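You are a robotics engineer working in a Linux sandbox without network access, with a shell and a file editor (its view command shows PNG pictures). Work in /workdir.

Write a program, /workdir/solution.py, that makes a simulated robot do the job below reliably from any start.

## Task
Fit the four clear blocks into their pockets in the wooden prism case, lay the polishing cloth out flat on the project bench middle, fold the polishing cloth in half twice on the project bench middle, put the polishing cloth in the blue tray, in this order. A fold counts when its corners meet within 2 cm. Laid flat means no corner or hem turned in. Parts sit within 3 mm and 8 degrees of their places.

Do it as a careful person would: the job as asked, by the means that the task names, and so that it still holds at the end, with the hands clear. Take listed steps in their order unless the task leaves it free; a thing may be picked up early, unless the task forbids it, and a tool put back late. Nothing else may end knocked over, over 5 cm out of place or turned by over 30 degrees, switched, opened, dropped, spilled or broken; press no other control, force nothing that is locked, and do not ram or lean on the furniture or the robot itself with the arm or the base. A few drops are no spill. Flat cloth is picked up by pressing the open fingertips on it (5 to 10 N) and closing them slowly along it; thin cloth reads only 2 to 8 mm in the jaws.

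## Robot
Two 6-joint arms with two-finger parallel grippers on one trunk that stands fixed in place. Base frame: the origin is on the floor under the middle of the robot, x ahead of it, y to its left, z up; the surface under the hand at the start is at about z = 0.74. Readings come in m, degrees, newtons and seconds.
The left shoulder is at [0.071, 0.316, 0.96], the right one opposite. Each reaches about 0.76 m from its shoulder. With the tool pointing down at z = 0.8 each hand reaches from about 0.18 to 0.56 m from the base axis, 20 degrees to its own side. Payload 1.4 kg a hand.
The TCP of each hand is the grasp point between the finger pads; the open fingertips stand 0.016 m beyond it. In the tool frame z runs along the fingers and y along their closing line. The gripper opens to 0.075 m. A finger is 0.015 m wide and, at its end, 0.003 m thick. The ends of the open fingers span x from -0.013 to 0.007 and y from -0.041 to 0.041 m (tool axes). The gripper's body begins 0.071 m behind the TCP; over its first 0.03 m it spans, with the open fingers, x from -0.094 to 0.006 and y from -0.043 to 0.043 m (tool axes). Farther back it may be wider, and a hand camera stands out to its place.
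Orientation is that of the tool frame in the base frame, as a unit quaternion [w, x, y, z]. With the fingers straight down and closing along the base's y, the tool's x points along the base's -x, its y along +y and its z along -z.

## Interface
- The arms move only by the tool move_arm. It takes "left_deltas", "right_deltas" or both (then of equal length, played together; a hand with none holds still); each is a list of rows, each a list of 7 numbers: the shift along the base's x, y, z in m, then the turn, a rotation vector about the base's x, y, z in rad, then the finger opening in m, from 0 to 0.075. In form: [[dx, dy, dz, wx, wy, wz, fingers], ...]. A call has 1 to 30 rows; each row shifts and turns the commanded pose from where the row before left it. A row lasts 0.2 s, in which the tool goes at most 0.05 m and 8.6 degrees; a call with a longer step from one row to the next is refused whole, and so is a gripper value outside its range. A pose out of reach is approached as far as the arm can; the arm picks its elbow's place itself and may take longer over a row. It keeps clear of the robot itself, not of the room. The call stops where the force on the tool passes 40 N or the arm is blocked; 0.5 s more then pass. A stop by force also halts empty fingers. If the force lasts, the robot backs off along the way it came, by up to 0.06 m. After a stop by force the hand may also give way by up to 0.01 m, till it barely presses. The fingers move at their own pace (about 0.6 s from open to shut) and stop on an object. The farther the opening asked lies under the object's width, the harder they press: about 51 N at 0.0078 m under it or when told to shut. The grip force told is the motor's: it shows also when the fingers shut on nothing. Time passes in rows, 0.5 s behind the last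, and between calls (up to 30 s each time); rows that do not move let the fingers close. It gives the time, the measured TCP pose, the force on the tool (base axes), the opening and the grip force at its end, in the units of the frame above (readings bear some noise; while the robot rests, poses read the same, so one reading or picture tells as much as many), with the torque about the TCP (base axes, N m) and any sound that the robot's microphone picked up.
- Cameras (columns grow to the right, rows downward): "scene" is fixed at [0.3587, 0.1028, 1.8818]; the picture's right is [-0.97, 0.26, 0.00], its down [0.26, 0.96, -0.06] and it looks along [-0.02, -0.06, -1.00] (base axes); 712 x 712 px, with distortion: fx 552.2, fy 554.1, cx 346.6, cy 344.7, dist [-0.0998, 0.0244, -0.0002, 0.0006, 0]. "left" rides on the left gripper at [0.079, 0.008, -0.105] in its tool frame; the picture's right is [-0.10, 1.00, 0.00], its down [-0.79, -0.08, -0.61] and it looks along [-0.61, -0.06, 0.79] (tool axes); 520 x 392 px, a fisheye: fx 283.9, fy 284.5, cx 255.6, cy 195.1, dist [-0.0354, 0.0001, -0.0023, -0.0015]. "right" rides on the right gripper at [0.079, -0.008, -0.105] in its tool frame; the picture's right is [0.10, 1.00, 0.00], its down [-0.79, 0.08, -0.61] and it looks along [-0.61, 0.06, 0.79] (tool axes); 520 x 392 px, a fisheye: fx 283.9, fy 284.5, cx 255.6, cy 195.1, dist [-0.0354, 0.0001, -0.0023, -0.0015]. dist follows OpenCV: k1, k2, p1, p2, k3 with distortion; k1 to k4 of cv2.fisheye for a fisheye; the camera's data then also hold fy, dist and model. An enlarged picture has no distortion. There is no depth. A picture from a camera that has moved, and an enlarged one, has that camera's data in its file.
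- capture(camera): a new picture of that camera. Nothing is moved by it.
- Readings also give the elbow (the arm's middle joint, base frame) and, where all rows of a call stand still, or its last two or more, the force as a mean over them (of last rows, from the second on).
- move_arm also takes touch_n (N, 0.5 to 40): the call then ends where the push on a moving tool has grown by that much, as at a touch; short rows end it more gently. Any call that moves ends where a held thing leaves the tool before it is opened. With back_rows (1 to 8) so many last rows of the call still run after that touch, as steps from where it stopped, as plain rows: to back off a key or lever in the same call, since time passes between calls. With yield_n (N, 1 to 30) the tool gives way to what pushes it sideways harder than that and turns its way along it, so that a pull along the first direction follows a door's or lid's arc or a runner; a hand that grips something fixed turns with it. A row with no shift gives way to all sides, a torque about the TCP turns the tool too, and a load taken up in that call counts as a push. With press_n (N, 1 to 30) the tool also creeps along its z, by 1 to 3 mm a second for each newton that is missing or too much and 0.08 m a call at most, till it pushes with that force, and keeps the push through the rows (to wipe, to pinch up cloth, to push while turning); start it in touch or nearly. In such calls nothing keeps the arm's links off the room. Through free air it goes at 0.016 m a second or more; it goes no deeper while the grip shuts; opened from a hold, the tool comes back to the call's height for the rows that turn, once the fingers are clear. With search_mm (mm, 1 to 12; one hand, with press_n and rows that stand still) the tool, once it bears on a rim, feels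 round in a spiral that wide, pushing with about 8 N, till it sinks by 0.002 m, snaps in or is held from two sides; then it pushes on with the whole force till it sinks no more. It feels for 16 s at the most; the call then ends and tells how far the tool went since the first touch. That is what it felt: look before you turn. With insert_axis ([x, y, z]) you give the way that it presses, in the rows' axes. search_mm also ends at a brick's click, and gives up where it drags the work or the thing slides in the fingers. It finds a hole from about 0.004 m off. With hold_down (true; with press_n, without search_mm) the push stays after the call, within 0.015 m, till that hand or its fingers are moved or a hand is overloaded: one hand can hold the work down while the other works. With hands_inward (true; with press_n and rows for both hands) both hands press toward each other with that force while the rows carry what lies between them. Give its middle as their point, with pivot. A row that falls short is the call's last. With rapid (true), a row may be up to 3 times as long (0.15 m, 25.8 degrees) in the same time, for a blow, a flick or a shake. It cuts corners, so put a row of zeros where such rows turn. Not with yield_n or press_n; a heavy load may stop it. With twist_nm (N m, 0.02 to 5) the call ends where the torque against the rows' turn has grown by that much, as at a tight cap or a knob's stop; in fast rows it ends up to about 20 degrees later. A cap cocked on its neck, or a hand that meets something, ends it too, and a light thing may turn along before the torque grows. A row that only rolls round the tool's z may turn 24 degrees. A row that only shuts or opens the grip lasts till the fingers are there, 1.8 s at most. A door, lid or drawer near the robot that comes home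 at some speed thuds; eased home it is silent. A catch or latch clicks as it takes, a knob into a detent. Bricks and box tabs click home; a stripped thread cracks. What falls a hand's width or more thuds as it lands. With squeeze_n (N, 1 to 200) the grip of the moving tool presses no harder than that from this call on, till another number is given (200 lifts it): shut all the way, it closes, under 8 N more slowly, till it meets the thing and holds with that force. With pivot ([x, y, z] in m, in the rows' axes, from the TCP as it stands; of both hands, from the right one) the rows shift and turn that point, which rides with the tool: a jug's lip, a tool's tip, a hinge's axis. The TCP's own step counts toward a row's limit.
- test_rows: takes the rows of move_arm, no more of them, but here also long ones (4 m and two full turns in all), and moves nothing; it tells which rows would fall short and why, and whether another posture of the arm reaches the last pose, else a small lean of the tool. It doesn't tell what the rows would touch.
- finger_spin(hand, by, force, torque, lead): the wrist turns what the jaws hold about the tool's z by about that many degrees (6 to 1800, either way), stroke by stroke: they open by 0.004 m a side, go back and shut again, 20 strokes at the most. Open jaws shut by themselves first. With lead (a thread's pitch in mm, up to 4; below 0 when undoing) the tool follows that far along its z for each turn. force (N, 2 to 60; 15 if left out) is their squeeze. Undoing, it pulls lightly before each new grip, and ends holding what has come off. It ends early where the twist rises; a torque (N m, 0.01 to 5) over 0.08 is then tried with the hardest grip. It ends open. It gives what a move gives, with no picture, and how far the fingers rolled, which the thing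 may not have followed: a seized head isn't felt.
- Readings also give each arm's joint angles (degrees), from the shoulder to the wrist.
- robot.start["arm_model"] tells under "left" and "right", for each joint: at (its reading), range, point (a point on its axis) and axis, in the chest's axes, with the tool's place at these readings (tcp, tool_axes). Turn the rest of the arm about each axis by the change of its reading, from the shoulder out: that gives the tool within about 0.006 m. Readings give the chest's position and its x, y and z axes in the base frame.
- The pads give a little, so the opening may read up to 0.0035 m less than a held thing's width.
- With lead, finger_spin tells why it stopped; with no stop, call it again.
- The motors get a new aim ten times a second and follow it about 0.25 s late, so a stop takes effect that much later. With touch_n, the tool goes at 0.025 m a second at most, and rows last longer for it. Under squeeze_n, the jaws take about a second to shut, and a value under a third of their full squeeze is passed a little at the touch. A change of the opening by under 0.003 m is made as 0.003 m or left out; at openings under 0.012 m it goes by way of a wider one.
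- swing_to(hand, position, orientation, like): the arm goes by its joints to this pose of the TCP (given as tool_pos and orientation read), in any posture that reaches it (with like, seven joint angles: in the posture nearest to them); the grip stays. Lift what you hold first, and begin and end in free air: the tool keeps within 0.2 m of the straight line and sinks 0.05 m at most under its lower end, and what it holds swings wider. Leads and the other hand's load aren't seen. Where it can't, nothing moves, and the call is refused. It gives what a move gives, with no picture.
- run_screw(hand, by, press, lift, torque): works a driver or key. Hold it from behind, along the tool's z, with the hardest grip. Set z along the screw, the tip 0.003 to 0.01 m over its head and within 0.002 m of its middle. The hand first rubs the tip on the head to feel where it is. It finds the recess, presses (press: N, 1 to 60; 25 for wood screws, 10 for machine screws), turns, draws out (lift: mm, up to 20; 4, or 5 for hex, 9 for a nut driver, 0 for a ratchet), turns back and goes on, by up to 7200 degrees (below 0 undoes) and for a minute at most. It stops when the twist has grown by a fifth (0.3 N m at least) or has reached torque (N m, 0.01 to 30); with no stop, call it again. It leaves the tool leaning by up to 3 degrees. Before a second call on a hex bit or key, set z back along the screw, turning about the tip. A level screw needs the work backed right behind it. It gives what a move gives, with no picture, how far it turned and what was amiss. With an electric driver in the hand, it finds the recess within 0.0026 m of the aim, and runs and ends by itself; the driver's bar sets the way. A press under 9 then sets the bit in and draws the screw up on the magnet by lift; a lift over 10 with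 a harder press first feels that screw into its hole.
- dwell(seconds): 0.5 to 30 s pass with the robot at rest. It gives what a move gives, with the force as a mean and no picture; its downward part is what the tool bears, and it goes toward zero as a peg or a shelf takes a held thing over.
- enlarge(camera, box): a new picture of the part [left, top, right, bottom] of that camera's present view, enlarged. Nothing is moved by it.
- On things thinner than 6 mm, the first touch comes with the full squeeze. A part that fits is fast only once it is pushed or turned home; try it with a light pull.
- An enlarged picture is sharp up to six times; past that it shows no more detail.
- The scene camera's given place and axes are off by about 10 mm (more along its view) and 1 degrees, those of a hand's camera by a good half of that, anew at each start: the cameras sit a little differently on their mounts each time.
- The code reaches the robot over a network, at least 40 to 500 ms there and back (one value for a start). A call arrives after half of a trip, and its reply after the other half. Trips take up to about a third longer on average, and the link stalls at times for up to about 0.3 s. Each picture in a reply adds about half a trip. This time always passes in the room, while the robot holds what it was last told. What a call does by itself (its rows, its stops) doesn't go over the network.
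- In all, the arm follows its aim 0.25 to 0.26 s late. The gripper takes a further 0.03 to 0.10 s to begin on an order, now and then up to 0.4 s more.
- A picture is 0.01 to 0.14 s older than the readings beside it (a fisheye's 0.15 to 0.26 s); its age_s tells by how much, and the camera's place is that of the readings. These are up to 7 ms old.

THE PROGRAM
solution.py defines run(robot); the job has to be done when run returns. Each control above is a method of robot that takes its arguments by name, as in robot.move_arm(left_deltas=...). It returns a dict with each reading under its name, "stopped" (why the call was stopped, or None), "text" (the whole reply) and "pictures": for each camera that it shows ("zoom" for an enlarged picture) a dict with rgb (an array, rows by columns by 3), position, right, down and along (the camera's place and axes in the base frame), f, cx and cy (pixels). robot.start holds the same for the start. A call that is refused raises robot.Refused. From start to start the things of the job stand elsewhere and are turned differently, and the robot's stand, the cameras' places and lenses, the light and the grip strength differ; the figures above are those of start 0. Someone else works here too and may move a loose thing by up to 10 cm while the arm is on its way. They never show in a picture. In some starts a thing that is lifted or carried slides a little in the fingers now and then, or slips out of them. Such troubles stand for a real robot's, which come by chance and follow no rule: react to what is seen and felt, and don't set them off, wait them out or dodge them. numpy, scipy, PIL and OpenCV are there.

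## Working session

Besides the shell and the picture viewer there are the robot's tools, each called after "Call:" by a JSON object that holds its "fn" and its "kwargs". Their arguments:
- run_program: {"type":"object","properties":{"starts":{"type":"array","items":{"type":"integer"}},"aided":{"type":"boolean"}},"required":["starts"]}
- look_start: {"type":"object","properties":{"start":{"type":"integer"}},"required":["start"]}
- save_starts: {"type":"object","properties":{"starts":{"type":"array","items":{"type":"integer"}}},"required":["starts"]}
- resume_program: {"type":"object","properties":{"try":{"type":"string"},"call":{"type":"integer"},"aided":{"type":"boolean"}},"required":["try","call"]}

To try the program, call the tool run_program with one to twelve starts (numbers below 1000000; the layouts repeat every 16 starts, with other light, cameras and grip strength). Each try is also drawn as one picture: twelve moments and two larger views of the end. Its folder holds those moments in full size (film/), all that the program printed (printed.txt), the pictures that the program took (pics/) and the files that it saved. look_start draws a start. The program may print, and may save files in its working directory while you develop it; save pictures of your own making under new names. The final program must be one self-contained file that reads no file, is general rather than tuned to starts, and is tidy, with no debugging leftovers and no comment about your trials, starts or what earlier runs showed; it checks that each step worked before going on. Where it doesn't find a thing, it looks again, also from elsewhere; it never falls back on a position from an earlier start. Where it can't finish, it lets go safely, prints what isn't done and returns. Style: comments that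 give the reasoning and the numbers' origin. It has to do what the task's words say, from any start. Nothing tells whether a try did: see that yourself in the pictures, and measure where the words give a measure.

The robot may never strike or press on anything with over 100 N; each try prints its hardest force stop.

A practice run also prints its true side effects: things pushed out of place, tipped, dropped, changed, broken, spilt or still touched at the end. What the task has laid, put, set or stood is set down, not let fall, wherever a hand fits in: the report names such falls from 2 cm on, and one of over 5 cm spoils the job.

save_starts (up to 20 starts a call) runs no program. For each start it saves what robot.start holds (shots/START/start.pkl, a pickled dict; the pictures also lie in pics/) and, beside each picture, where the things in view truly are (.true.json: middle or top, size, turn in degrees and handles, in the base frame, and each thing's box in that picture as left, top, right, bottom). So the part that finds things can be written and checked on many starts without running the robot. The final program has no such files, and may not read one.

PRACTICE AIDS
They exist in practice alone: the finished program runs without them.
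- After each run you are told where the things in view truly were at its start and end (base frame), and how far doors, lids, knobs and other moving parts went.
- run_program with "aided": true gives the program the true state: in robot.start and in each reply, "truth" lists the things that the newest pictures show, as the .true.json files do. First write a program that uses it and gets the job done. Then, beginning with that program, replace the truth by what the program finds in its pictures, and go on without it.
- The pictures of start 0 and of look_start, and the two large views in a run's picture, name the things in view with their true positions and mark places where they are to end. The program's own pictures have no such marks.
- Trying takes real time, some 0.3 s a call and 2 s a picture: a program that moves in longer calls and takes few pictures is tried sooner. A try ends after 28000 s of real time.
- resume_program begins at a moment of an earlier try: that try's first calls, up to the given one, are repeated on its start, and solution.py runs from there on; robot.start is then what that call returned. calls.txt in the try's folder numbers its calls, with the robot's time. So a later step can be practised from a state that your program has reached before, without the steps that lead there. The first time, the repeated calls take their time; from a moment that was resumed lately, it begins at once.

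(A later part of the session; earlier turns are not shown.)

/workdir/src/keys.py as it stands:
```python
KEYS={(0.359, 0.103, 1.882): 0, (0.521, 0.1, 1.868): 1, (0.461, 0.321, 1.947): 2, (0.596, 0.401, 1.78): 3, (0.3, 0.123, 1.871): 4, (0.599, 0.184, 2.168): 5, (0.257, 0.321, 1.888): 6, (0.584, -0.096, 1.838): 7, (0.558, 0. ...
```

View /workdir/v/a.png

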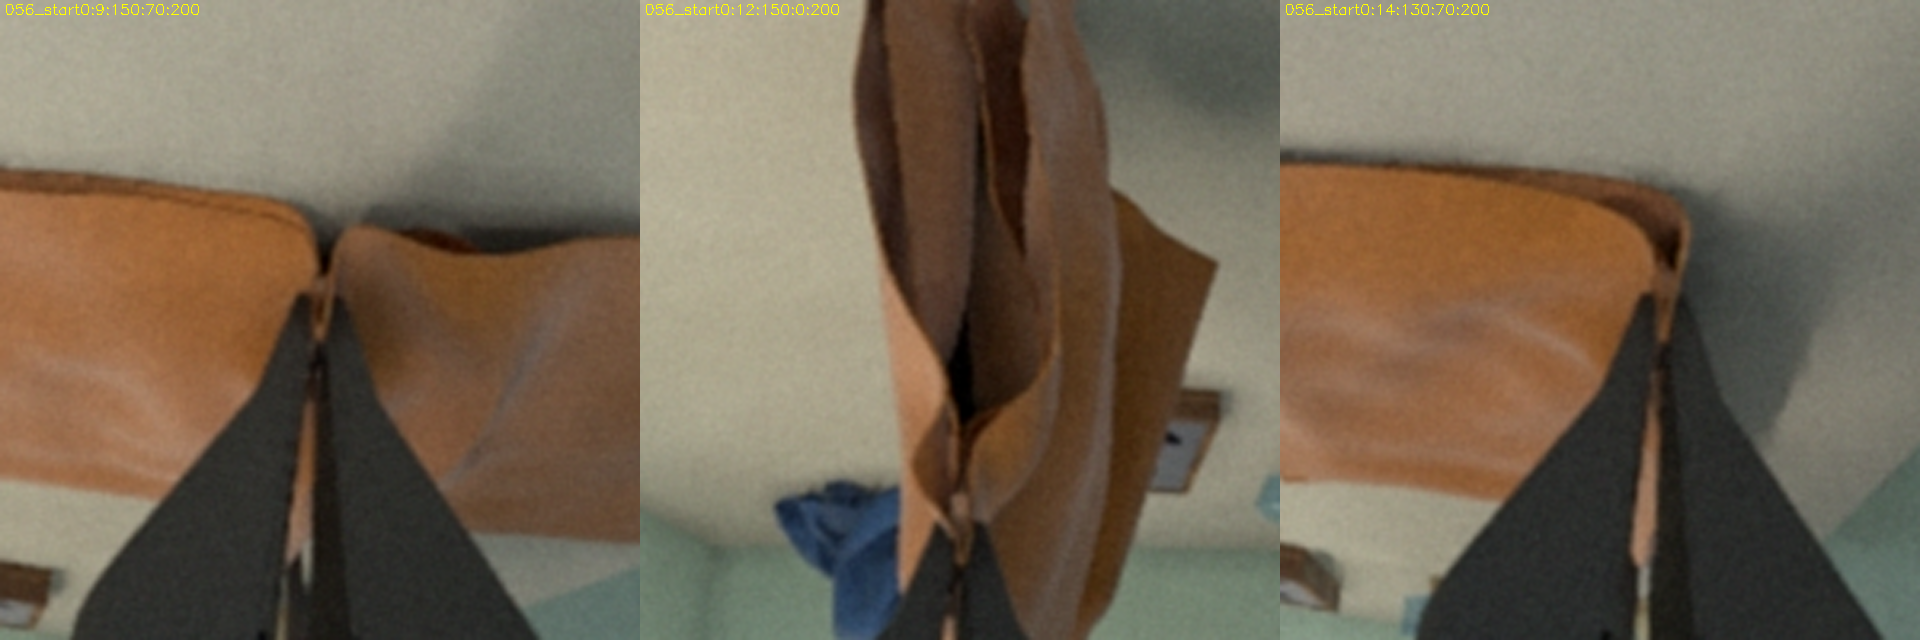

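```bash
cd /workdir; ls; wc -l src/[a-z]_*.py; cat build.sh; cat src/k_clothhands.py
```

```text
__pycache__
both.sh
build.sh
last.sh
log.txt
mk.sh
pics
runs
shots
solution.py
src
start0
v
   275 src/a_geom.py
   264 src/b_motion.py
   292 src/c_fit.py
    86 src/d_calib.py
    82 src/e_room.py
    99 src/f_blocks.py
   172 src/g_plan.py
   141 src/h_setup.py
   361 src/i_blockjob.py
   123 src/j_cloth.py
   223 src/k_clothhands.py
   349 src/l_clothjob.py
  2467 total
#!/bin/bash
# build.sh eN : library + dev + experiment
cd /workdir; cat src/[a-z]_*.py src/dev.py src/cals.py src/keys.py src/$1.py > solution.py; python3 -m py_compile solution.py && python3 -m pyflakes solution.py 2>/dev/null | head


# ---------------------------------------------------------------------------
# Handling cloth. Moves are given for the fingertips; the hands lean as their reach demands.
# ---------------------------------------------------------------------------

FINGERTIP = vec(0.004, 0, TIP)
PINCH_SPAN = 0.04       # a narrower pinch often fails to raise a pleat in this cloth
PINCH_FORCE = 8.0

# Where the fingertips are to be. `roll` tips the wrist to the right of `facing`; `lean` is free if not given.
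Goal = namedtuple("Goal", "tip facing roll lean", defaults=(0.0, None))


def fingertip(T):
    return apply(T, FINGERTIP)


def tip_pose(goal, facing, lean):
    R = turn(along(facing) * goal.roll) @ tool_axes(facing, lean)
    return pose(R, goal.tip - R @ FINGERTIP)


def goal_of(T):
    facing, roll = wrap(heading(T[:3, 1]) - math.pi / 2), math.asin(T[2, 1])
    return Goal(fingertip(T), facing, roll, math.atan2(T[:3, 2] @ along(facing), -T[2, 2] / math.cos(roll)))


def stance_of(T):
    return vec(*goal_of(T)[1::2])


class ClothHands:
    def __init__(self, place):
        self.place, self.rig, self.room = place, place.rig, place.room
        self.facing_play = 30 * DEG

    def strain(self, hand, goal, stance, other=None):
        """How awkward a stance (facing, lean) is at a goal; from 50 on it can't be taken.
        `other` is the bulk of the other arm."""
        T = tip_pose(goal, *stance)
        q = hand.joints(T)
        margins = vec((spare(q) - 2 * DEG) / (12 * DEG), self_clearance(q) / 0.02,
                      (self.room.body_clearance(hand, T) - 0.005) / 0.02,
                      1 if other is None else (space_between(hand.bulk(T), other) - 0.015) / 0.04)
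        leaning = (stance[1] - 10 * DEG) / (40 * DEG) if goal.lean is None else (stance[1] - goal.lean) / (8 * DEG)
        return ((wrap(stance[0] - goal.facing) / self.facing_play) ** 2 + leaning ** 2
                + 3 * (np.maximum(0, 1 - margins) ** 2).sum() + 50 * (margins.min() < 0))

    def best_stance(self, hand, goal, near=None, other=None):
        """(strain, stance) at a goal; the search starts from the stance `near`."""
        def best_of(stances):
            return min((self.strain(hand, goal, stance, other), *stance) for stance in stances)

        best = best_of([(goal.facing, goal.lean or 0.0)] + ([] if near is None else [near]))
        if best[0] > 50 or near is None:
            best = min(best, best_of(itertools.product(goal.facing + vec(-50, -25, 0, 25, 50) * DEG, np.arange(-16, 90, 11) * DEG)))
        for step in vec(8, 4, 2) * DEG:
            while (nearby := best_of(best[1:] + step * np.array([[1, 0], [-1, 0], [0, 1], [0, -1]])))[0] < best[0]:
                best = nearby
        return best[0], vec(*best[1:])

    def poses_for(self, goals, near=None):
        """The summed strain and the tool poses for {hand: goal}, with the arms clear of each other."""
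        stances, strains = {hand: near and stance_of(near[hand]) for hand in goals}, {}
        bulks = {}
        for hand in list(goals) * len(goals):
            other = next((bulk for owner, bulk in bulks.items() if owner is not hand), None)
            strains[hand], stances[hand] = self.best_stance(hand, goals[hand], stances[hand], other)
            bulks[hand] = hand.bulk(tip_pose(goals[hand], *stances[hand]))
            if len(bulks) == 2 and space_between(*bulks.values()) > 0.055:
                break
        return sum(strains.values()), {hand: tip_pose(goals[hand], *stances[hand]) for hand in goals}

    def steady(self, stations):
        """A hand that changes its lean twists what it has pinched. Finds for each hand the way round and the one
        lean that suit all stations best; gives the strain, and the stations with that filled in."""
        options = {}
        for hand in stations[0]:
            rated = []
            for sense, lean in itertools.product((1, -1), np.arange(-20, 46, 5) * DEG):
                goals = [Goal(tip, facing + (sense < 0) * math.pi, roll * sense, lean) for tip, facing, roll, _ in (s[hand] for s in stations)]
                rated.append((sum(self.strain(hand, goal, goal[1::2]) for goal in goals) + (lean / (60 * DEG)) ** 2, goals))
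            options[hand] = [(strain, goals, [hand.bulk(tip_pose(goal, *goal[1::2])) for goal in goals])
                             for strain, goals in sorted(rated, key=lambda option: option[0])[:12]]

        def together(pair):
            spaces = [space_between(*bulks) for bulks in zip(*(option[2] for option in pair))] if len(pair) == 2 else []
            return sum(option[0] for option in pair) + sum(3 * max(0, 1 - (space - 0.015) / 0.04) ** 2 + 50 * (space < 0.015) for space in spaces)

        best = min(itertools.product(*options.values()), key=together)
        return together(best), [dict(zip(options, goals)) for goals in zip(*(option[1] for option in best))]

    def lead(self, *stations, speed=0.12):
        """Leads hands together through stations, each {hand: goal}. Says whether they got there."""
        hands = list(stations[0])
        poses, ways = {hand: hand.aim for hand in hands}, {hand: [] for hand in hands}
        last = np.array([np.hstack(goal_of(hand.aim)[:3]) for hand in hands])
        for station in stations:
            end = np.array([np.hstack(station[hand][:3]) for hand in hands])
            end[:, 3] = last[:, 3] + wrap(end[:, 3] - last[:, 3])
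            pieces = int(max(np.linalg.norm((end - last)[:, :3], axis=1).max() / 0.06, np.abs(end - last)[:, 3].max() / (15 * DEG))) + 1
            for marks in np.linspace(last, end, pieces + 1)[1:]:
                strain, onward = self.poses_for({hand: Goal(mark[:3], *mark[3:], station[hand].lean) for hand, mark in zip(hands, marks)}, poses)
                if strain > 50:
                    log('  strained', marks.ravel(), [stance_of(T) / DEG for T in onward.values()])
                rows = max(rows_needed(poses[hand], onward[hand], speed) for hand in hands)
                for hand in hands:
                    ways[hand] += line(poses[hand], onward[hand], rows=rows)
                poses = onward
            last = end
        return self.follow({hand: eased(hand.aim, way) for hand, way in ways.items()})

    def follow(self, ways):
        """Plays ways to their end. The robot stops when a pleat settles in the jaws just as when it slips out;
        the hands go on in both cases, and the next picture tells how the cloth lies."""
        for _ in range(4):
            stopped = self.rig.play(ways)
            if stopped:
                log('  STOP', stopped, [l for l in self.rig.robot.last['text'].split('\n') if 'row' in l], [hand.opening for hand in ways])
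            if not stopped or "left the" not in stopped:
                break
            row = np.argmin(sum(np.array([np.linalg.norm(gap(hand.at, T)[:3]) for T in way]) for hand, way in ways.items()))
            ways = {hand: way[row:] for hand, way in ways.items()}
        return not stopped

    def grip_for(self, hand, lie, point, facing):
        """(strain, pose) of the pinch nearest to a point that has both fingertips 8 mm inside the outline."""
        spots = at_height(box_points((-0.05, -0.05, 0), (0.05, 0.05, 0), (51, 51, 1))[:, :2] + point[:2], BENCH_Z)
        # Leaning as far as the bench allows, a hand reaches 0.63 m from its shoulder.
        costs = np.linalg.norm(spots[:, :2] - point[:2], axis=1) + 3 * np.maximum(0, np.linalg.norm((spots - hand.shoulder)[:, :2], axis=1) - 0.63)
        tip, stance = spots[np.argmin(costs + (lie.depth(spots) < 0.015))], None
        for _ in range(2):
            strain, stance = self.best_stance(hand, Goal(tip, facing), stance)
            across = along(stance[0] + math.pi / 2) * (PINCH_SPAN / 2 + 0.0015)
            tip = spots[np.argmin(costs + 20 * np.maximum(0, 0.008 - np.minimum(lie.depth(spots + across), lie.depth(spots - across))))]
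        T = tip_pose(Goal(tip, facing), *stance)
        return strain + 50 * (self.room.clearance(apply(raised(T, 0.004), finger_points(PINCH_SPAN)), bench=False) < 0.003), T

    def holds(self, hand):
        """Shut on nothing the jaws read 0; one pleat of this cloth reads 1.6 mm."""
        return hand.opening > 0.0007

    def hover(self, poses, span=PINCH_SPAN):
        """Takes hands through free air to just over their pinches."""
        goals = {hand: goal_of(raised(T, 0.085))._replace(lean=None) for hand, T in poses.items()}
        ways = {hand: free_way(self.room, hand, hand.aim, T) for hand, T in self.poses_for(goals, poses)[1].items()}
        if self.rig.play(ways, {hand: span for hand in ways}):
            log('  STOP hover', [l for l in self.rig.robot.last['text'].split('\n') if 'row' in l])

    def pinch(self, poses, force=PINCH_FORCE):
        """Presses the open fingertips on the cloth and shuts them slowly; says whether they all hold it."""
        rig, poses = self.rig, dict(poses)
        self.lead({hand: goal_of(raised(T, 0.035)) for hand, T in poses.items()}, {hand: goal_of(raised(T, 0.012)) for hand, T in poses.items()})
        ways = {}
        for hand, T in poses.items():
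            log('   miss', (gap(raised(T, 0.012), hand.at) * S6).round(1))
            poses[hand] = T = shifted(T, -np.clip(gap(hand.aim, hand.at)[:3], -0.004, 0.004) * vec(1, 1, 0))
            ways[hand] = line(hand.aim, T, rows=2) + line(T, hand.pressing(T, force), rows=3)
        if rig.play({hand: way + way[-1:] * 9 for hand, way in ways.items()}, {hand: hand.grip * np.r_[np.ones(6), np.linspace(1, 0, 8)] for hand in ways}):
            log('  STOP pinch', rig.robot.last['stopped'])
            rig.play({hand: way[-1:] * 4 for hand, way in ways.items()}, {hand: np.linspace(hand.opening, 0, 4) for hand in ways})
        for hand, T in poses.items():
            log('  ', rig.robot.n, hand.side, 'shut', (gap(T, hand.at) * S6).round(1), 'F', hand.force, hand.opening, rig.robot.last[hand.side + '_grasp_force'], (stance_of(T) / DEG).round())
        self.follow({hand: line(hand.aim, T, rows=2) + [raised(T, 0.012)] for hand, T in poses.items()})
        log('   up', [hand.opening for hand in poses])
        return all(map(self.holds, poses))

    def undo_pinch(self, outward, span=PINCH_SPAN):
        """Sets pinched cloth down and opens the jaws while they press on it, which pulls the pleat flat.
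        Each hand gives way in its direction `outward`, so that its inner finger stays where it is."""
        if any(fingertip(hand.aim)[2] > BENCH_Z + 0.03 for hand in outward):
            return self.let_go(*outward)
        ways, jaws = {}, np.r_[0, 0, 0, np.linspace(0.014, span + 0.004, 5), [span + 0.004] * 5]
        for hand, direction in outward.items():
            T = raised(hand.aim, BENCH_Z - fingertip(hand.aim)[2])
            across = T[:3, 1] * (T[:3, 1] @ direction)
            steps = [shifted(T, across * opening / 2) for opening in jaws[2:9]]
            ways[hand] = [T, hand.pressing(T, PINCH_FORCE / 2)] + [hand.pressing(step, PINCH_FORCE) for step in steps]
            ways[hand] += [steps[-1]] + line(steps[-1], raised(steps[-1], 0.04), rows=3)
        if self.rig.play(ways, {hand: jaws for hand in ways}):
            log('  STOP undo', self.rig.robot.last['stopped'])
            self.let_go(*outward, span=span)

    def stretch(self, span):
        """Moves the hands apart till the cloth between them is taut, which shows as their lag behind their
        aims (about 2 N at 6 mm each). Gives the distance of the fingertips with that pull eased."""
        left, right = self.rig.hands
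        apart = unit(fingertip(left.aim) - fingertip(right.aim))
        while True:
            distance = (fingertip(left.at) - fingertip(right.at)) @ apart
            lag = (fingertip(left.aim) - fingertip(right.aim)) @ apart - distance
            if lag > 0.012 or distance > 1.4 * SIDE or not (self.holds(left) and self.holds(right)):
                return distance - 0.25 * lag
            step = 0.009 + max(0, span - distance) / 2
            if not self.lead({hand: goal_of(shifted(hand.aim, apart * hand.sign * step)) for hand in (left, right)}, speed=0.08):
                return distance

    def let_go(self, *hands, span=PINCH_SPAN):
        """Opens the jaws and draws the fingers out along themselves."""
        self.rig.play({hand: [hand.aim] * 4 for hand in hands}, {hand: np.linspace(0.014, span, 4) for hand in hands})
        self.lead({hand: goal_of(shifted(hand.aim, 0.02 * EZ - 0.04 * hand.aim[:3, 2])) for hand in hands})

    def shove(self, grips, middle, to, turned):
        """Slides and turns folded cloth under the open fingertips; its plies hold to each other better than
        to the bench. `grips` gives each hand its goal on the cloth, whose `middle` is to go `to`."""
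        self.facing_play = 5 * DEG
        reach = max(np.linalg.norm(goal.tip - middle) for goal in grips.values())
        count = int(max(abs(turned) / (4.5 * DEG), (np.linalg.norm(to - middle) + abs(turned) * reach) / 0.014)) + 1
        steps = []
        for share in np.arange(count + 1) / count:
            carried = pose(turn(EZ * turned * share), middle + (to - middle) * share + 0.004 * EZ)
            goals = {hand: Goal(apply(carried, goal.tip - middle), goal.facing + turned * share) for hand, goal in grips.items()}
            steps.append(self.poses_for(goals, steps[-1] if steps else None)[1])
        self.hover(steps[0], OPEN)
        self.lead({hand: goal_of(raised(T, 0.014)) for hand, T in steps[0].items()})
        ways = {}
        for hand in grips:
            pressed = [hand.pressing(step[hand], 7) for step in steps]
            ways[hand] = (line(hand.aim, steps[0][hand], rows=2) + line(steps[0][hand], pressed[0], rows=3) + pressed[1:] + pressed[-1:]
                          + line(steps[-1][hand], raised(steps[-1][hand], 0.04), rows=4))
        self.follow(ways)
        log(' shove', [hand.side for hand in grips], turned / DEG)
```

```bash
cd /workdir; cat src/l_clothjob.py
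```

```text
# ---------------------------------------------------------------------------
# The cloth: laying it out, folding it, and putting it away
# ---------------------------------------------------------------------------

NEARLY_OPEN = 0.72
ROUNDS = 8
SQUARE = np.array([[1, 1, 0], [-1, 1, 0], [-1, -1, 0], [1, -1, 0]]) * SIDE / 2

# How the hands take the line to be folded: how far from its ends, with what opening and push,
# and between which readings the jaws hold all plies.
Pinch = namedtuple("Pinch", "inset span force least most")
ONE_PLY = Pinch(0.012, 0.043, 10.0, 0.0007, 0.005)
TWO_PLIES = Pinch(0.017, 0.054, 18.0, 0.00205, 0.005)

# How the folded cloth is laid: where its middle is to be, the crease's heading, to which side of that the hands
# draw it (1: left), how far their wrists are tipped that way, and over what distance they come down.
Lay = namedtuple("Lay", "middle heading way roll run")


class ClothJob(ClothHands):
    def __init__(self, place):
        super().__init__(place)
        self.left, self.right = self.rig.hands
        self.lane = None        # where the cloth's middle is to be while it is being laid out
        self.tray_home = None
        self.surround = None
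        self.let_go_at = []     # (place, worth as a corner) where the hands last held the cloth
        self.trail = None       # the direction in which it trailed from there
        self.missed = []
        self.hems = []          # for each hem by which it was hung while nearly open, whether that was the near one

    def look(self):
        """How the cloth lies, by an enlarged picture with the arms out of the way."""
        for board_in_view in (False, False, True):
            self.place.park(board_in_view)
            plan = self.place.bench_map(self.rig.look())
            for blob in blobs_in(ndimage.binary_opening(plan.logs[..., 0] - plan.logs[..., 1] > CLOTH_RED, iterations=3), 0.004, plan.step)[:1]:
                surround = (hull_of(plan.xy[blob])[:, None] + arc(0.035, 0, 315, 7)).reshape(-1, 2)
                self.surround = at_height(surround, BENCH_Z)
                lie = Lie(self.rig.look(None, self.surround), surround.min(0) - 0.015, surround.max(0) + 0.015, plan.bare[0] - plan.bare[1])
                self.rig.robot.note('lie', tag=self.tag, low=surround.min(0), high=surround.max(0)); truth_log(self.rig, self.tag, lie)
                return lie
        raise Trouble("the cloth can't be seen")

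    def still_lies(self, lie):
        """Someone may have moved the cloth while the hands were on their way."""
        area = lie.strayed(self.rig.look(None, self.surround)); log('   strayed', round(area * 1e6))
        return area < 0.0004

    def slide_tray(self, shift):
        """Takes the tray by the middle of its right wall and slides it along the bench."""
        rig, hand, T = self.rig, self.right, self.place.pose_of(TRAY)
        yaw = wrap(yaw_of(T), math.pi / 2)
        wall = T[:3, 3] + along(yaw - math.pi / 2) * (TRAY_SIDE / 2 - 0.002) + 0.011 * EZ
        self.facing_play = 3 * DEG
        self.hover(self.poses_for({hand: Goal(wall, yaw)})[1], 0.035)
        self.lead({hand: Goal(wall, yaw)}, speed=0.08)
        rig.set_grip(hand, 0, rows=5); log('   tray grip', hand.opening, hand.force)
        self.lead({hand: Goal(wall + shift, yaw)}, speed=0.08)
        rig.set_grip(hand, 0.035, rows=3)
        self.lead({hand: Goal(wall + shift + 0.07 * EZ, yaw)})
        self.place.park()
        found = self.place.find(TRAY)
        self.place.enter(TRAY, found[0] if found else shifted(T, shift))

    def make_room(self):
        """Chooses a lane for laying out. The bench's middle is to the robot's left, so the lane is as far to the
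        right of it as the right arm's reach demands. The tray is slid aside if it is in the way."""
        room = self.room
        self.place.survey()
        heap = room.things.pop("cloth", None)
        rim = at_height(round_the_rim(SQUARE[:, :2] * 1.06, 0.02)[0], 0.005)
        # The hands can't begin to lay the cloth down nearer than 0.215 m, and must draw it out by some centimetres.
        x, middle = max(0.26, room.front + 0.025) + SIDE / 2, room.left - 0.59

        def fault(lane):
            reach = np.linalg.norm((lane + SQUARE[3] - self.right.shoulder)[:2])
            return (((lane[1] - middle) / 0.06) ** 2 + (max(0, reach - 0.59) / 0.02) ** 2
                    + 8 * (1 - room.clearance(lane + rim, ("tray",), bench=False) / 0.03) ** 2)

        self.lane = min((vec(x, middle + aside, BENCH_Z) for aside in np.arange(-0.11, 0.045, 0.005)), key=fault)
        tray = apply(self.place.pose_of(TRAY), at_height(round_the_rim(TRAY.outline, 0.01)[0], 0))
        shift = self.lane[1] - SIDE / 2 - 0.035 - tray[:, 1].max()
        if heap and cdist(apply(heap[1], at_height(round_the_rim(heap[0].outline, 0.01)[0], 0)), tray).min() < 0.02:
            shift = min(shift, -0.05)
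        log('lane', self.lane[:2], 'middle', room.left - 0.59, 'shift', shift, list(room.things))
        if shift < -0.012:
            if self.tray_home is None:
                self.tray_home = self.place.pose_of(TRAY)[:3, 3]
            self.slide_tray(EY * shift)

    def tray_back(self):
        for _ in range(2):
            if self.tray_home is not None and np.linalg.norm(self.tray_home - self.place.pose_of(TRAY)[:3, 3]) > 0.015:
                self.slide_tray(self.tray_home - self.place.pose_of(TRAY)[:3, 3])

    # Laying out. Hung from two points and drawn over the bench, a cloth trails its true corners last,
    # and they lie open. Hung from two neighbouring corners, it comes down flat.

    def choose_tips(self, lie):
        """The two tips that are likeliest to be neighbouring corners: their worth, the facing across
        the line between them, and the poses for pinching them."""
        rated = []
        for tip in lie.tips():
            held = [worth for place, worth in self.let_go_at if np.linalg.norm(place - tip.place) < 0.07 and lie.share < 0.85]
            worth = min([tip.clean] + held)
            score = 2 * worth - sum(np.linalg.norm(place - tip.place) < 0.03 for place in self.missed)
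            if self.trail is not None and lie.share < 0.7:
                behind = lie.rim @ self.trail
                score += 0.8 * ((tip.place @ self.trail - behind.min()) / np.ptp(behind)) ** 2
            rated.append((tip.place, worth, score, bool(held) and worth < 0.3))
        options = []
        for (a, worth_a, score_a, stale_a), (b, worth_b, score_b, stale_b) in itertools.permutations(rated, 2):
            distance, facing = np.linalg.norm(b - a), wrap(heading(b - a) - math.pi / 2)
            if 0.15 < distance < 0.43 and abs(facing) < 105 * DEG:
                score = score_a + score_b - 3 * (stale_a and stale_b and lie.share < 0.7) + 2 * math.exp(-((distance - SIDE) / 0.1) ** 2)
                if lie.share > 0.3:     # a hem is straight, and the hands lay best going away from the robot
                    score += math.exp(-(lie.bulge(a, b) / 0.03) ** 2) - 3 * ((lie.middle - a) @ along(facing)[:2] > 0)
                options.append((score, (a, b), (worth_a, worth_b), facing))
        best = (-5,)
        self.facing_play = 30 * DEG
        for score, places, worths, facing in sorted(options, key=lambda option: -option[0]):
            if score < best[0]:
                break
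            grips = {hand: self.grip_for(hand, lie, place, facing) for hand, place in zip((self.right, self.left), places)}
            score -= 0.2 * sum(strain for strain, _ in grips.values())
            poses = {hand: T for hand, (_, T) in grips.items()}
            if score > best[0] and space_between(*(hand.bulk(T) for hand, T in poses.items())) > 0.015:
                best = (score, dict(zip(grips, worths)), facing, poses)
        log(' tips', [(r[0].round(3).tolist(), round(r[1], 2), round(r[2], 2), r[3]) for r in rated])
        if len(best) == 1:
            raise Trouble("no two corners of the cloth can be reached")
        log(' pair', round(best[0], 2), [fingertip(T)[:2] for T in best[3].values()], round(best[2] / DEG))
        return best[1:]

    def choose_hem(self, lie, corners):
        """Of a cloth that is nearly open, the near or the far hem, whichever has the better corners.
        Gives their worth, the facing across the hem, and the poses for pinching them."""
        self.facing_play, options = 15 * DEG, []
        for a, b in itertools.permutations(corners, 2):
            facing = wrap(heading(b - a) - math.pi / 2)
            if np.linalg.norm(b - a) < 1.1 * SIDE and abs(facing) < 50 * DEG:
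                grips = {hand: self.grip_for(hand, lie, place, facing) for hand, place in zip((self.right, self.left), (a, b))}
                # With both fingertips on the cloth, a pinch is 31 mm from a corner that is sound.
                flaws = vec(*(np.linalg.norm(fingertip(T)[:2] - place) - 0.031 for (_, T), place in zip(grips.values(), (a, b))))
                cost = flaws.max() + flaws.sum() + 0.002 * sum(strain for strain, _ in grips.values()) + 0.012 * self.hems.count((a + b)[0] / 2 < lie.middle[0])
                options.append((cost, {hand: float(flaw < 0.012) for hand, flaw in zip(grips, flaws)}, facing, {hand: T for hand, (_, T) in grips.items()}))
                log('  hem', ((a + b) / 2).round(2), (flaws * 1e3).round(), round(cost, 3))
        return min(options, key=lambda option: option[0])[1:]

    def hang(self, lie, worths, facing, poses):
        """Lifts the cloth by two pinches, stretches it, and draws it out along the lane."""
        self.rig.robot.note('pair', G=list(poses.values()))
        hands, tips = list(poses), {hand: fingertip(T) for hand, T in poses.items()}
        self.hover(poses)
        if not self.still_lies(lie):
            return
        if not self.pinch(poses):
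            self.missed += [tips[hand][:2] for hand in hands if not self.holds(hand)]
            self.undo_pinch({hand: np.zeros(3) for hand in hands}); log(' missed')
            return
        # A pinched hem that is turned over stays turned in, so the hands draw the cloth the way it leaves them.
        # A heap is drawn toward the robot, which leaves its true corners where they are best taken next.
        way = 1 if lie.share > 0.3 and (lie.middle - tips[self.right][:2]) @ along(facing)[:2] < 0 else -1
        last = self.lane[0] + SIDE / 2 - 0.005 if way > 0 else max(0.255, self.room.front + 0.04)
        first = last - way * 0.385
        twist = {hand: wrap(stance_of(T)[0] - facing) for hand, T in poses.items()}

        def station(x, z, span):
            return {hand: Goal(vec(x, self.lane[1] + hand.sign * span / 2, BENCH_Z + z), twist[hand]) for hand in hands}

        span = np.linalg.norm(tips[self.left] - tips[self.right]) - PINCH_SPAN
        inward = along(facing + math.pi / 2) * PINCH_SPAN / 2
        self.lead({hand: Goal(tips[hand] + 0.09 * EZ - 0.04 * way * along(facing) - hand.sign * inward, facing + twist[hand]) for hand in hands},
                  station(first + 0.11 * way, 0.37, span), speed=0.16)
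        span = self.stretch(span)
        # The cloth hangs 0.29 to 0.33 m long, and up to 7 cm less under a pinch that is not at a corner.
        # Its lower hem must meet the bench at a shallow slant, or it is tucked under.
        low = station(first + 0.16 * way, 0.265, span) if min(worths.values()) > 0.5 else station(first + 0.21 * way, 0.215, span)
        end = station(last, 0.006, min(span, SIDE - 0.03))
        if not self.lead(station(first, 0.345, span), station(first, 0.315, span), low, station(last - 0.02 * way, 0.02, min(span, SIDE - 0.03)), end):
            self.lead(end)
        log(' laid', way, round(span, 3), [hand.opening for hand in hands], list(worths.values()))
        self.let_go_at = [(fingertip(hand.at)[:2], worths[hand]) for hand in hands]
        self.trail, self.missed = vec(-way, 0), []
        self.hems = self.hems + [way < 0] if lie.share > NEARLY_OPEN else []
        self.undo_pinch({hand: EY * hand.sign * (span < SIDE - 0.04) for hand in hands})

    def iron(self, lie, corner):
        """Smooths out a corner that is curled: the jaws open on the cloth, so that one finger pins it
        while the other wipes outward. Says whether a hand could reach."""
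        foot = lie.rim_from(corner)[0]
        short = np.linalg.norm(corner - foot)
        outward = unit(at_height([corner - foot + 0.012 * unit(corner - lie.middle)], 0)[0])
        tip = at_height([foot], BENCH_Z)[0] - outward * np.clip(short + 0.008, 0.03, 0.04)
        self.facing_play = 8 * DEG
        strain, hand, facing = min(((sum(self.poses_for({hand: Goal(tip + outward * out, facing)})[0] for out in (0, 0.035 + short)), hand, facing)
                                    for hand in self.rig.hands for facing in heading(outward) + vec(90, -90) * DEG), key=lambda option: option[0])
        log(' iron', hand.side, round(strain, 1), corner.round(2), round(short * 1e3))
        if strain > 12:
            return False
        T = self.poses_for({hand: Goal(tip, facing)})[1][hand]
        self.rig.robot.note('pair', G=[T])
        self.hover({hand: T}, 0.014)
        self.lead({hand: goal_of(raised(T, 0.035))}, {hand: goal_of(raised(T, 0.016))})
        jaws = np.linspace(0.014, OPEN, 8)
        steps = [shifted(T, T[:3, 1] * np.sign(T[:3, 1] @ outward) * (opening - 0.014) / 2) for opening in jaws]
        steps += line(steps[-1], shifted(steps[-1], outward * short), 0.06)
        pressed = [hand.pressing(step, 7) for step in steps]
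        way = line(hand.aim, T, rows=2) + line(T, pressed[0], rows=3) + pressed[1:] + pressed[-1:] + line(steps[-1], raised(steps[-1], 0.04), rows=4)
        self.rig.play({hand: way}, {hand: np.r_[[0.014] * 4, jaws, [OPEN] * (len(way) - 12)]})
        return True

    def lay_out(self):
        """Gives the cloth's lie once it is flat."""
        ironed = 0
        for attempt in range(ROUNDS):
            self.tag = f'r{attempt}'
            lie = self.look()
            if lie.share < NEARLY_OPEN:
                self.hang(lie, *self.choose_tips(lie))
                continue
            corners = lie.full_square()
            gaps = cdist(corners, lie.rim).min(1)
            log('  gaps', corners.round(2).tolist(), (gaps * 1e3).round(), round(lie.shortfall(corners) * 1e3))
            if lie.shortfall(corners) < 0.011 + 0.0003 * attempt:
                return lie
            if ironed < 2 and 0.009 < gaps.max() < 0.03 and self.iron(lie, corners[gaps.argmax()]):
                ironed += 1
            else:
                ironed = 0
                self.hang(lie, *self.choose_hem(lie, corners))
        raise Trouble("the cloth won't lie flat")

    def centre(self, lie):
        """Draws the flat cloth by its left hem onto the bench's middle, as far as there is room."""
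        corners = at_height(lie.full_square(), BENCH_Z)
        middle, rim = corners.mean(0), at_height(lie.rim[::15], BENCH_Z + 0.005)
        want = vec(self.room.front + 0.24, self.room.left - 0.59, BENCH_Z) - middle
        pull = np.sign(want) * np.maximum(0, np.abs(want) - 0.025)
        pull[0] = max(pull[0], 0.41 - middle[0]) * (pull[0] < 0)
        while pull[1] > 0.01 and self.room.clearance(rim + pull, ("tray",), bench=False) < 0.012:
            pull[1] -= 0.005
        log(' centre', want, pull)
        if pull[1] > 0.015:
            right, left = halving_line(corners[:, :2], 90 * DEG)
            facing = heading(left - right)
            self.shove({self.left: Goal(left - along(facing) * 0.018 + along(facing + math.pi / 2) * np.clip(-pull[0] / pull[1], 0, 0.6) * SIDE / 2,
                                        facing - math.pi * (facing > 0))}, middle, middle + pull, 0)
            self.tag = 'centred'
            return self.look()
        return lie

    # Folding. The hands pinch both ends of the line to be folded, lift it till the halves hang
    # side by side, and draw these out on the bench.

    def fold_way(self, ends, pinch, lay):
        """The stations from the pinch to the finished fold."""
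        middle, angle = (ends[0] + ends[1]) / 2, heading(ends[1] - ends[0])
        span = np.linalg.norm(ends[1] - ends[0]) - 2 * pinch.inset
        onward = along(lay.heading + math.pi / 2) * lay.way
        end = lay.middle + onward * (SIDE / 4 - pinch.span / 2)
        start = end - onward * (lay.run + 0.03)

        def station(point, z, angle, roll):
            return {hand: Goal(point + EZ * z + along(angle) * hand.sign * span / 2, angle, -lay.way * roll) for hand in (self.right, self.left)}

        # The halves hang 0.15 to 0.165 m long.
        return ([station(middle, 0, angle, 0), station(middle, 0.07, angle, lay.roll / 3),
                 station((middle + start) / 2, 0.185, (angle + lay.heading) / 2, lay.roll)]
                + [station(end - onward * back, z, lay.heading, lay.roll)
                   for back, z in ((lay.run + 0.03, 0.18), (lay.run, 0.158), (0.6 * lay.run, 0.115), (0.02, 0.02), (0, 0.008))])

    def fold(self, direction, pinch, lays, lie=None):
        """Folds the cloth along its middle line of about this direction; says whether that was carried out."""
        for attempt in range(5):
            lie = lie or self.look()
            ends = halving_line(lie.quadrangle()[0], direction)
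            self.facing_play = 8 * DEG
            strain = math.inf
            for lay in lays:
                option = self.steady(self.fold_way(ends, pinch, lay))
                if option[0] < strain - 2:
                    (strain, stations), chosen = option, lay
                if strain < 8:
                    break
            log(' fold', round(strain, 1), chosen, [(round(g.facing / DEG), round(g.lean / DEG)) for g in stations[0].values()])
            poses = self.poses_for(stations[0])[1]
            self.rig.robot.note('pair', G=list(poses.values()))
            self.hover(poses, pinch.span)
            if self.still_lies(lie):
                self.pinch(poses, pinch.force); fold_log(self.rig, 'up', poses)
                if all(pinch.least < hand.opening < pinch.most for hand in poses):
                    self.lead(*stations[1:4]); fold_log(self.rig, 'hang', {h: h.aim for h in poses})
                    self.lead(*stations[4:]); fold_log(self.rig, 'down', {h: h.aim for h in poses})
                    self.let_go(*poses, span=0.026)
                    return True
                self.undo_pinch({hand: np.zeros(3) for hand in poses}, pinch.span)
            lie = None
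        return False

    def fold_twice(self, lie):
        y = min(lie.middle[1], max(lie.middle[1] - 0.05, 0.11))
        self.fold(90 * DEG, ONE_PLY, [Lay(vec(0.42, lie.middle[1], BENCH_Z), 90 * DEG, 1, roll * DEG, 0.24) for roll in (30, 20)], lie)
        self.tag = 'fold1'
        right, left = halving_line(self.look().quadrangle()[0], 90 * DEG)
        middle, facing = (right + left) / 2, heading(left - right)
        self.shove({hand: Goal(middle + along(facing) * hand.sign * 0.115, facing) for hand in (self.right, self.left)},
                   middle, vec(max(0.42, self.room.front + 0.19), y - 0.02, BENCH_Z), 5 * DEG - facing)
        self.tag = 'turned'
        self.fold(105 * DEG, TWO_PLIES, [Lay(vec(x, y - 0.02, BENCH_Z), heading * DEG, 1, roll * DEG, 0.24)
                                         for roll in (32, 24) for heading in (100, 90) for x in (0.41, 0.39)])
        self.tag = 'fold2'
        return self.look()

    # Putting away

    def put_away(self, lie):
        T = self.place.pose_of(TRAY)
        tray, yaw = T[:3, 3], wrap(yaw_of(T), math.pi / 2)
        inward = along(yaw - math.pi / 2)
        back, crease = halving_line(lie.quadrangle()[0], 190 * DEG)
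        for _ in range(2):
            askew = wrap(heading(inward) - heading(crease - back))
            if abs(askew) < 20 * DEG:
                break
            middle, to = (back + crease) / 2, tray - inward * 0.27
            self.facing_play = 5 * DEG
            hand, facing = min(itertools.product(self.rig.hands, vec(-135, -90, -45, 0, 45) * DEG), key=lambda option: sum(
                self.poses_for({option[0]: goal})[0] for goal in (Goal(middle, option[1]), Goal(to, option[1] + askew))))
            self.shove({hand: Goal(middle, facing)}, middle, to, 1.15 * askew)
            self.tag = 'shoved'
            back, crease = halving_line(self.look().quadrangle()[0], heading(crease - back) + 0.9 * askew)
        self.facing_play = 8 * DEG
        tip, facing, end = crease + unit(back - crease) * 0.012, heading(crease - back) + math.pi / 2, tray + inward * 0.078
        marks = [(tray - inward * 0.145, 0.05), (tray - inward * 0.08, 0.05), (tray, 0.035), (end, 0.02), (end, 0.008)]
        _, stations = min((self.steady([{hand: Goal(tip, facing)}] + [{hand: Goal(point + EZ * z, yaw)} for point, z in marks])
                           for hand in self.rig.hands), key=lambda option: option[0])
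        poses = self.poses_for(stations[0])[1]
        self.rig.robot.note('pair', G=list(poses.values()))
        self.hover(poses, 0.036)
        self.pinch(poses)
        self.lead(*stations[1:], speed=0.08)
        self.let_go(*poses)
        self.tag = 'tray'
        self.look()
        self.tray_back()
```

```bash
cd /workdir; cat src/j_cloth.py
```

```text
# ---------------------------------------------------------------------------
# Seeing the cloth
# ---------------------------------------------------------------------------

SIDE = 0.35

Tip = namedtuple("Tip", "place inward clean")      # clean: from 0 to 1, how like a corner of the cloth it is


def redness(rgb):
    return np.log((rgb[..., 0] + 8) / (rgb[..., 1] + 8))


def line_through(points):
    """The line that fits the points: their middle, its direction from first to last, and how far they stray."""
    middle = points.mean(0)
    _, spreads, axes = np.linalg.svd(points - middle, full_matrices=False)
    return middle, axes[0] * np.sign(axes[0] @ (points[-1] - points[0])), spreads[1] / math.sqrt(len(points))


class Lie:
    """How the cloth lies, by its outline seen from above."""

    def __init__(self, view, low, high, bare=0.05):
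        """`bare` is the redness of the bench."""
        self.bounds, self.bare = (low, high), bare
        self.plan, mask = self.cloth_in(view)
        plan = self.plan
        self.cloth_at_first = mask
        core = blobs_in(ndimage.binary_opening(mask, iterations=5), 0.003, plan.step)
        if not core:
            raise Trouble("the cloth can't be seen")
        self.mask = ndimage.binary_fill_holes(ndimage.binary_dilation(core[0], iterations=15, mask=ndimage.binary_opening(mask)))
        contour = max(cv2.findContours(self.mask.astype(np.uint8), cv2.RETR_EXTERNAL, cv2.CHAIN_APPROX_NONE)[0], key=len)
        if cv2.contourArea(contour, oriented=True) < 0:
            contour = np.ascontiguousarray(contour[::-1])
        self.rim = plan.place(contour[:, 0])        # anticlockwise
        self.vertices = plan.place(cv2.approxPolyDP(contour, 5, True)[:, 0])
        self.share = self.mask.sum() * plan.step ** 2 / SIDE ** 2
        self.middle = plan.xy[self.mask].mean(0)
        self.depths = cv2.distanceTransform(self.mask.astype(np.uint8), cv2.DIST_L2, 5) * plan.step

    def cloth_in(self, view):
        plan = Plan(view, *self.bounds, 0.001, BENCH_Z + 0.002)
        return plan, plan.seen & (redness(cv2.GaussianBlur(plan.rgb, (0, 0), 0.8)) > self.bare + CLOTH_RED)

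    def strayed(self, view):
        """The area of cloth that a later view shows outside this outline; parts of it may be hidden."""
        outside = self.cloth_in(view)[1] & ~ndimage.binary_dilation(self.cloth_at_first, iterations=3)
        return ndimage.binary_opening(outside).sum() * self.plan.step ** 2

    def depth(self, points):
        """How far points lie inside the outline; 0 outside."""
        return sample(self.depths, (np.asarray(points)[..., :2] - self.plan.low) / self.plan.step)

    def rim_from(self, point):
        return np.roll(self.rim, -np.linalg.norm(self.rim - point, axis=1).argmin(), 0)

    def tips(self):
        """The pointed places of the outline. At a corner of the cloth two straight hems meet squarely."""
        tips = []
        for point in self.vertices:
            rim = self.rim_from(point)
            (a, onward, stray_a), (b, back, stray_b) = line_through(rim[6:55]), line_through(rim[-6:-55:-1])
            angle = (heading(back) - heading(onward)) % (2 * math.pi)
            if 0 < angle < 145 * DEG:
                meeting = a + onward * cross2(b - a, back) / cross2(onward, back)
                blunt = np.linalg.norm(rim - meeting, axis=1).min()
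                clean = math.exp(-((angle - 90 * DEG) / (22 * DEG)) ** 2 - ((stray_a + stray_b) / 0.005) ** 2 - (blunt / 0.011) ** 2)
                tips.append(Tip(meeting if blunt < 0.005 else point, unit(onward + back), clean))
        return tips

    def bulge(self, a, b):
        """How far the shorter stretch of the outline between two of its points strays from a straight line."""
        rim = self.rim_from(a)
        end = np.linalg.norm(rim - b, axis=1).argmin()
        return min(np.abs(cross2(part - a, unit(b - a))).max() for part in (rim[:end + 1], rim[end:]))

    def quadrangle(self):
        """The four corners (anticlockwise) at which lines along the outline's sides meet, and how far
        that figure and the outline are apart at the worst place."""
        corners = cv2.boxPoints(cv2.minAreaRect(self.rim.astype(np.float32))).astype(float)
        corners = corners[::int(np.sign(cross2(corners[1] - corners[0], corners[2] - corners[1])))]
        for _ in range(3):
            lines = []
            for a, b in zip(corners, np.roll(corners, -1, 0)):
                nearest = cdist(np.linspace(a, b, 41)[4:-4], self.rim).argmin(1)
                lines.append(line_through(self.rim[nearest])[:2])
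            corners = np.array([p + u * cross2(q - p, v) / (cross2(u, v) + 1e-9) for (p, u), (q, v) in zip(lines[-1:] + lines, lines)])
        return corners, self.shortfall(corners)

    def full_square(self):
        """The corners (anticlockwise) of the cloth's full square, laid along as much of the outline as can be."""
        def misfit(placing):
            beyond = np.abs((self.rim[::4] - placing[:2]) @ turn(EZ * placing[2])[:2, :2]).max(1) - SIDE / 2
            return (np.minimum(np.abs(beyond), 0.008) + np.maximum(beyond, 0) / 2).mean()

        placings = []
        for yaw in np.arange(0, 90, 1.5) * DEG:
            axes = turn(EZ * yaw)[:2, :2]
            flush = np.array([(self.rim @ axes).min(0) + SIDE / 2 + 0.002, (self.rim @ axes).max(0) - SIDE / 2 - 0.002])
            placings += [np.r_[axes @ middle, yaw] for middle in itertools.product(*flush.T)]
        first = min(placings, key=misfit)
        best = minimize(misfit, first, method="Nelder-Mead", options={"initial_simplex": first + np.r_[np.zeros((1, 3)), np.diag([0.003, 0.003, 0.02])]}).x
        return np.array([best[:2] + along(best[2] + angle * DEG)[:2] * SIDE / math.sqrt(2) for angle in (45, 135, 225, 315)])

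    def shortfall(self, corners):
        """How far a figure with these corners and the outline are apart at the worst place."""
        apart = cdist(np.linspace(corners, np.roll(corners, -1, 0), 100).reshape(-1, 2), self.rim)
        return max(apart.min(0).max(), apart.min(1).max())


def side_lengths(corners):
    return np.linalg.norm(np.roll(corners, -1, 0) - corners, axis=1)


def halving_line(corners, direction):
    """The middles of the two opposite sides whose connection runs most nearly in this direction."""
    middles = at_height((corners + np.roll(corners, -1, 0)) / 2, BENCH_Z)
    first = max(range(4), key=lambda i: unit(middles[i - 2] - middles[i]) @ along(direction))
    return middles[first], middles[first - 2]
```

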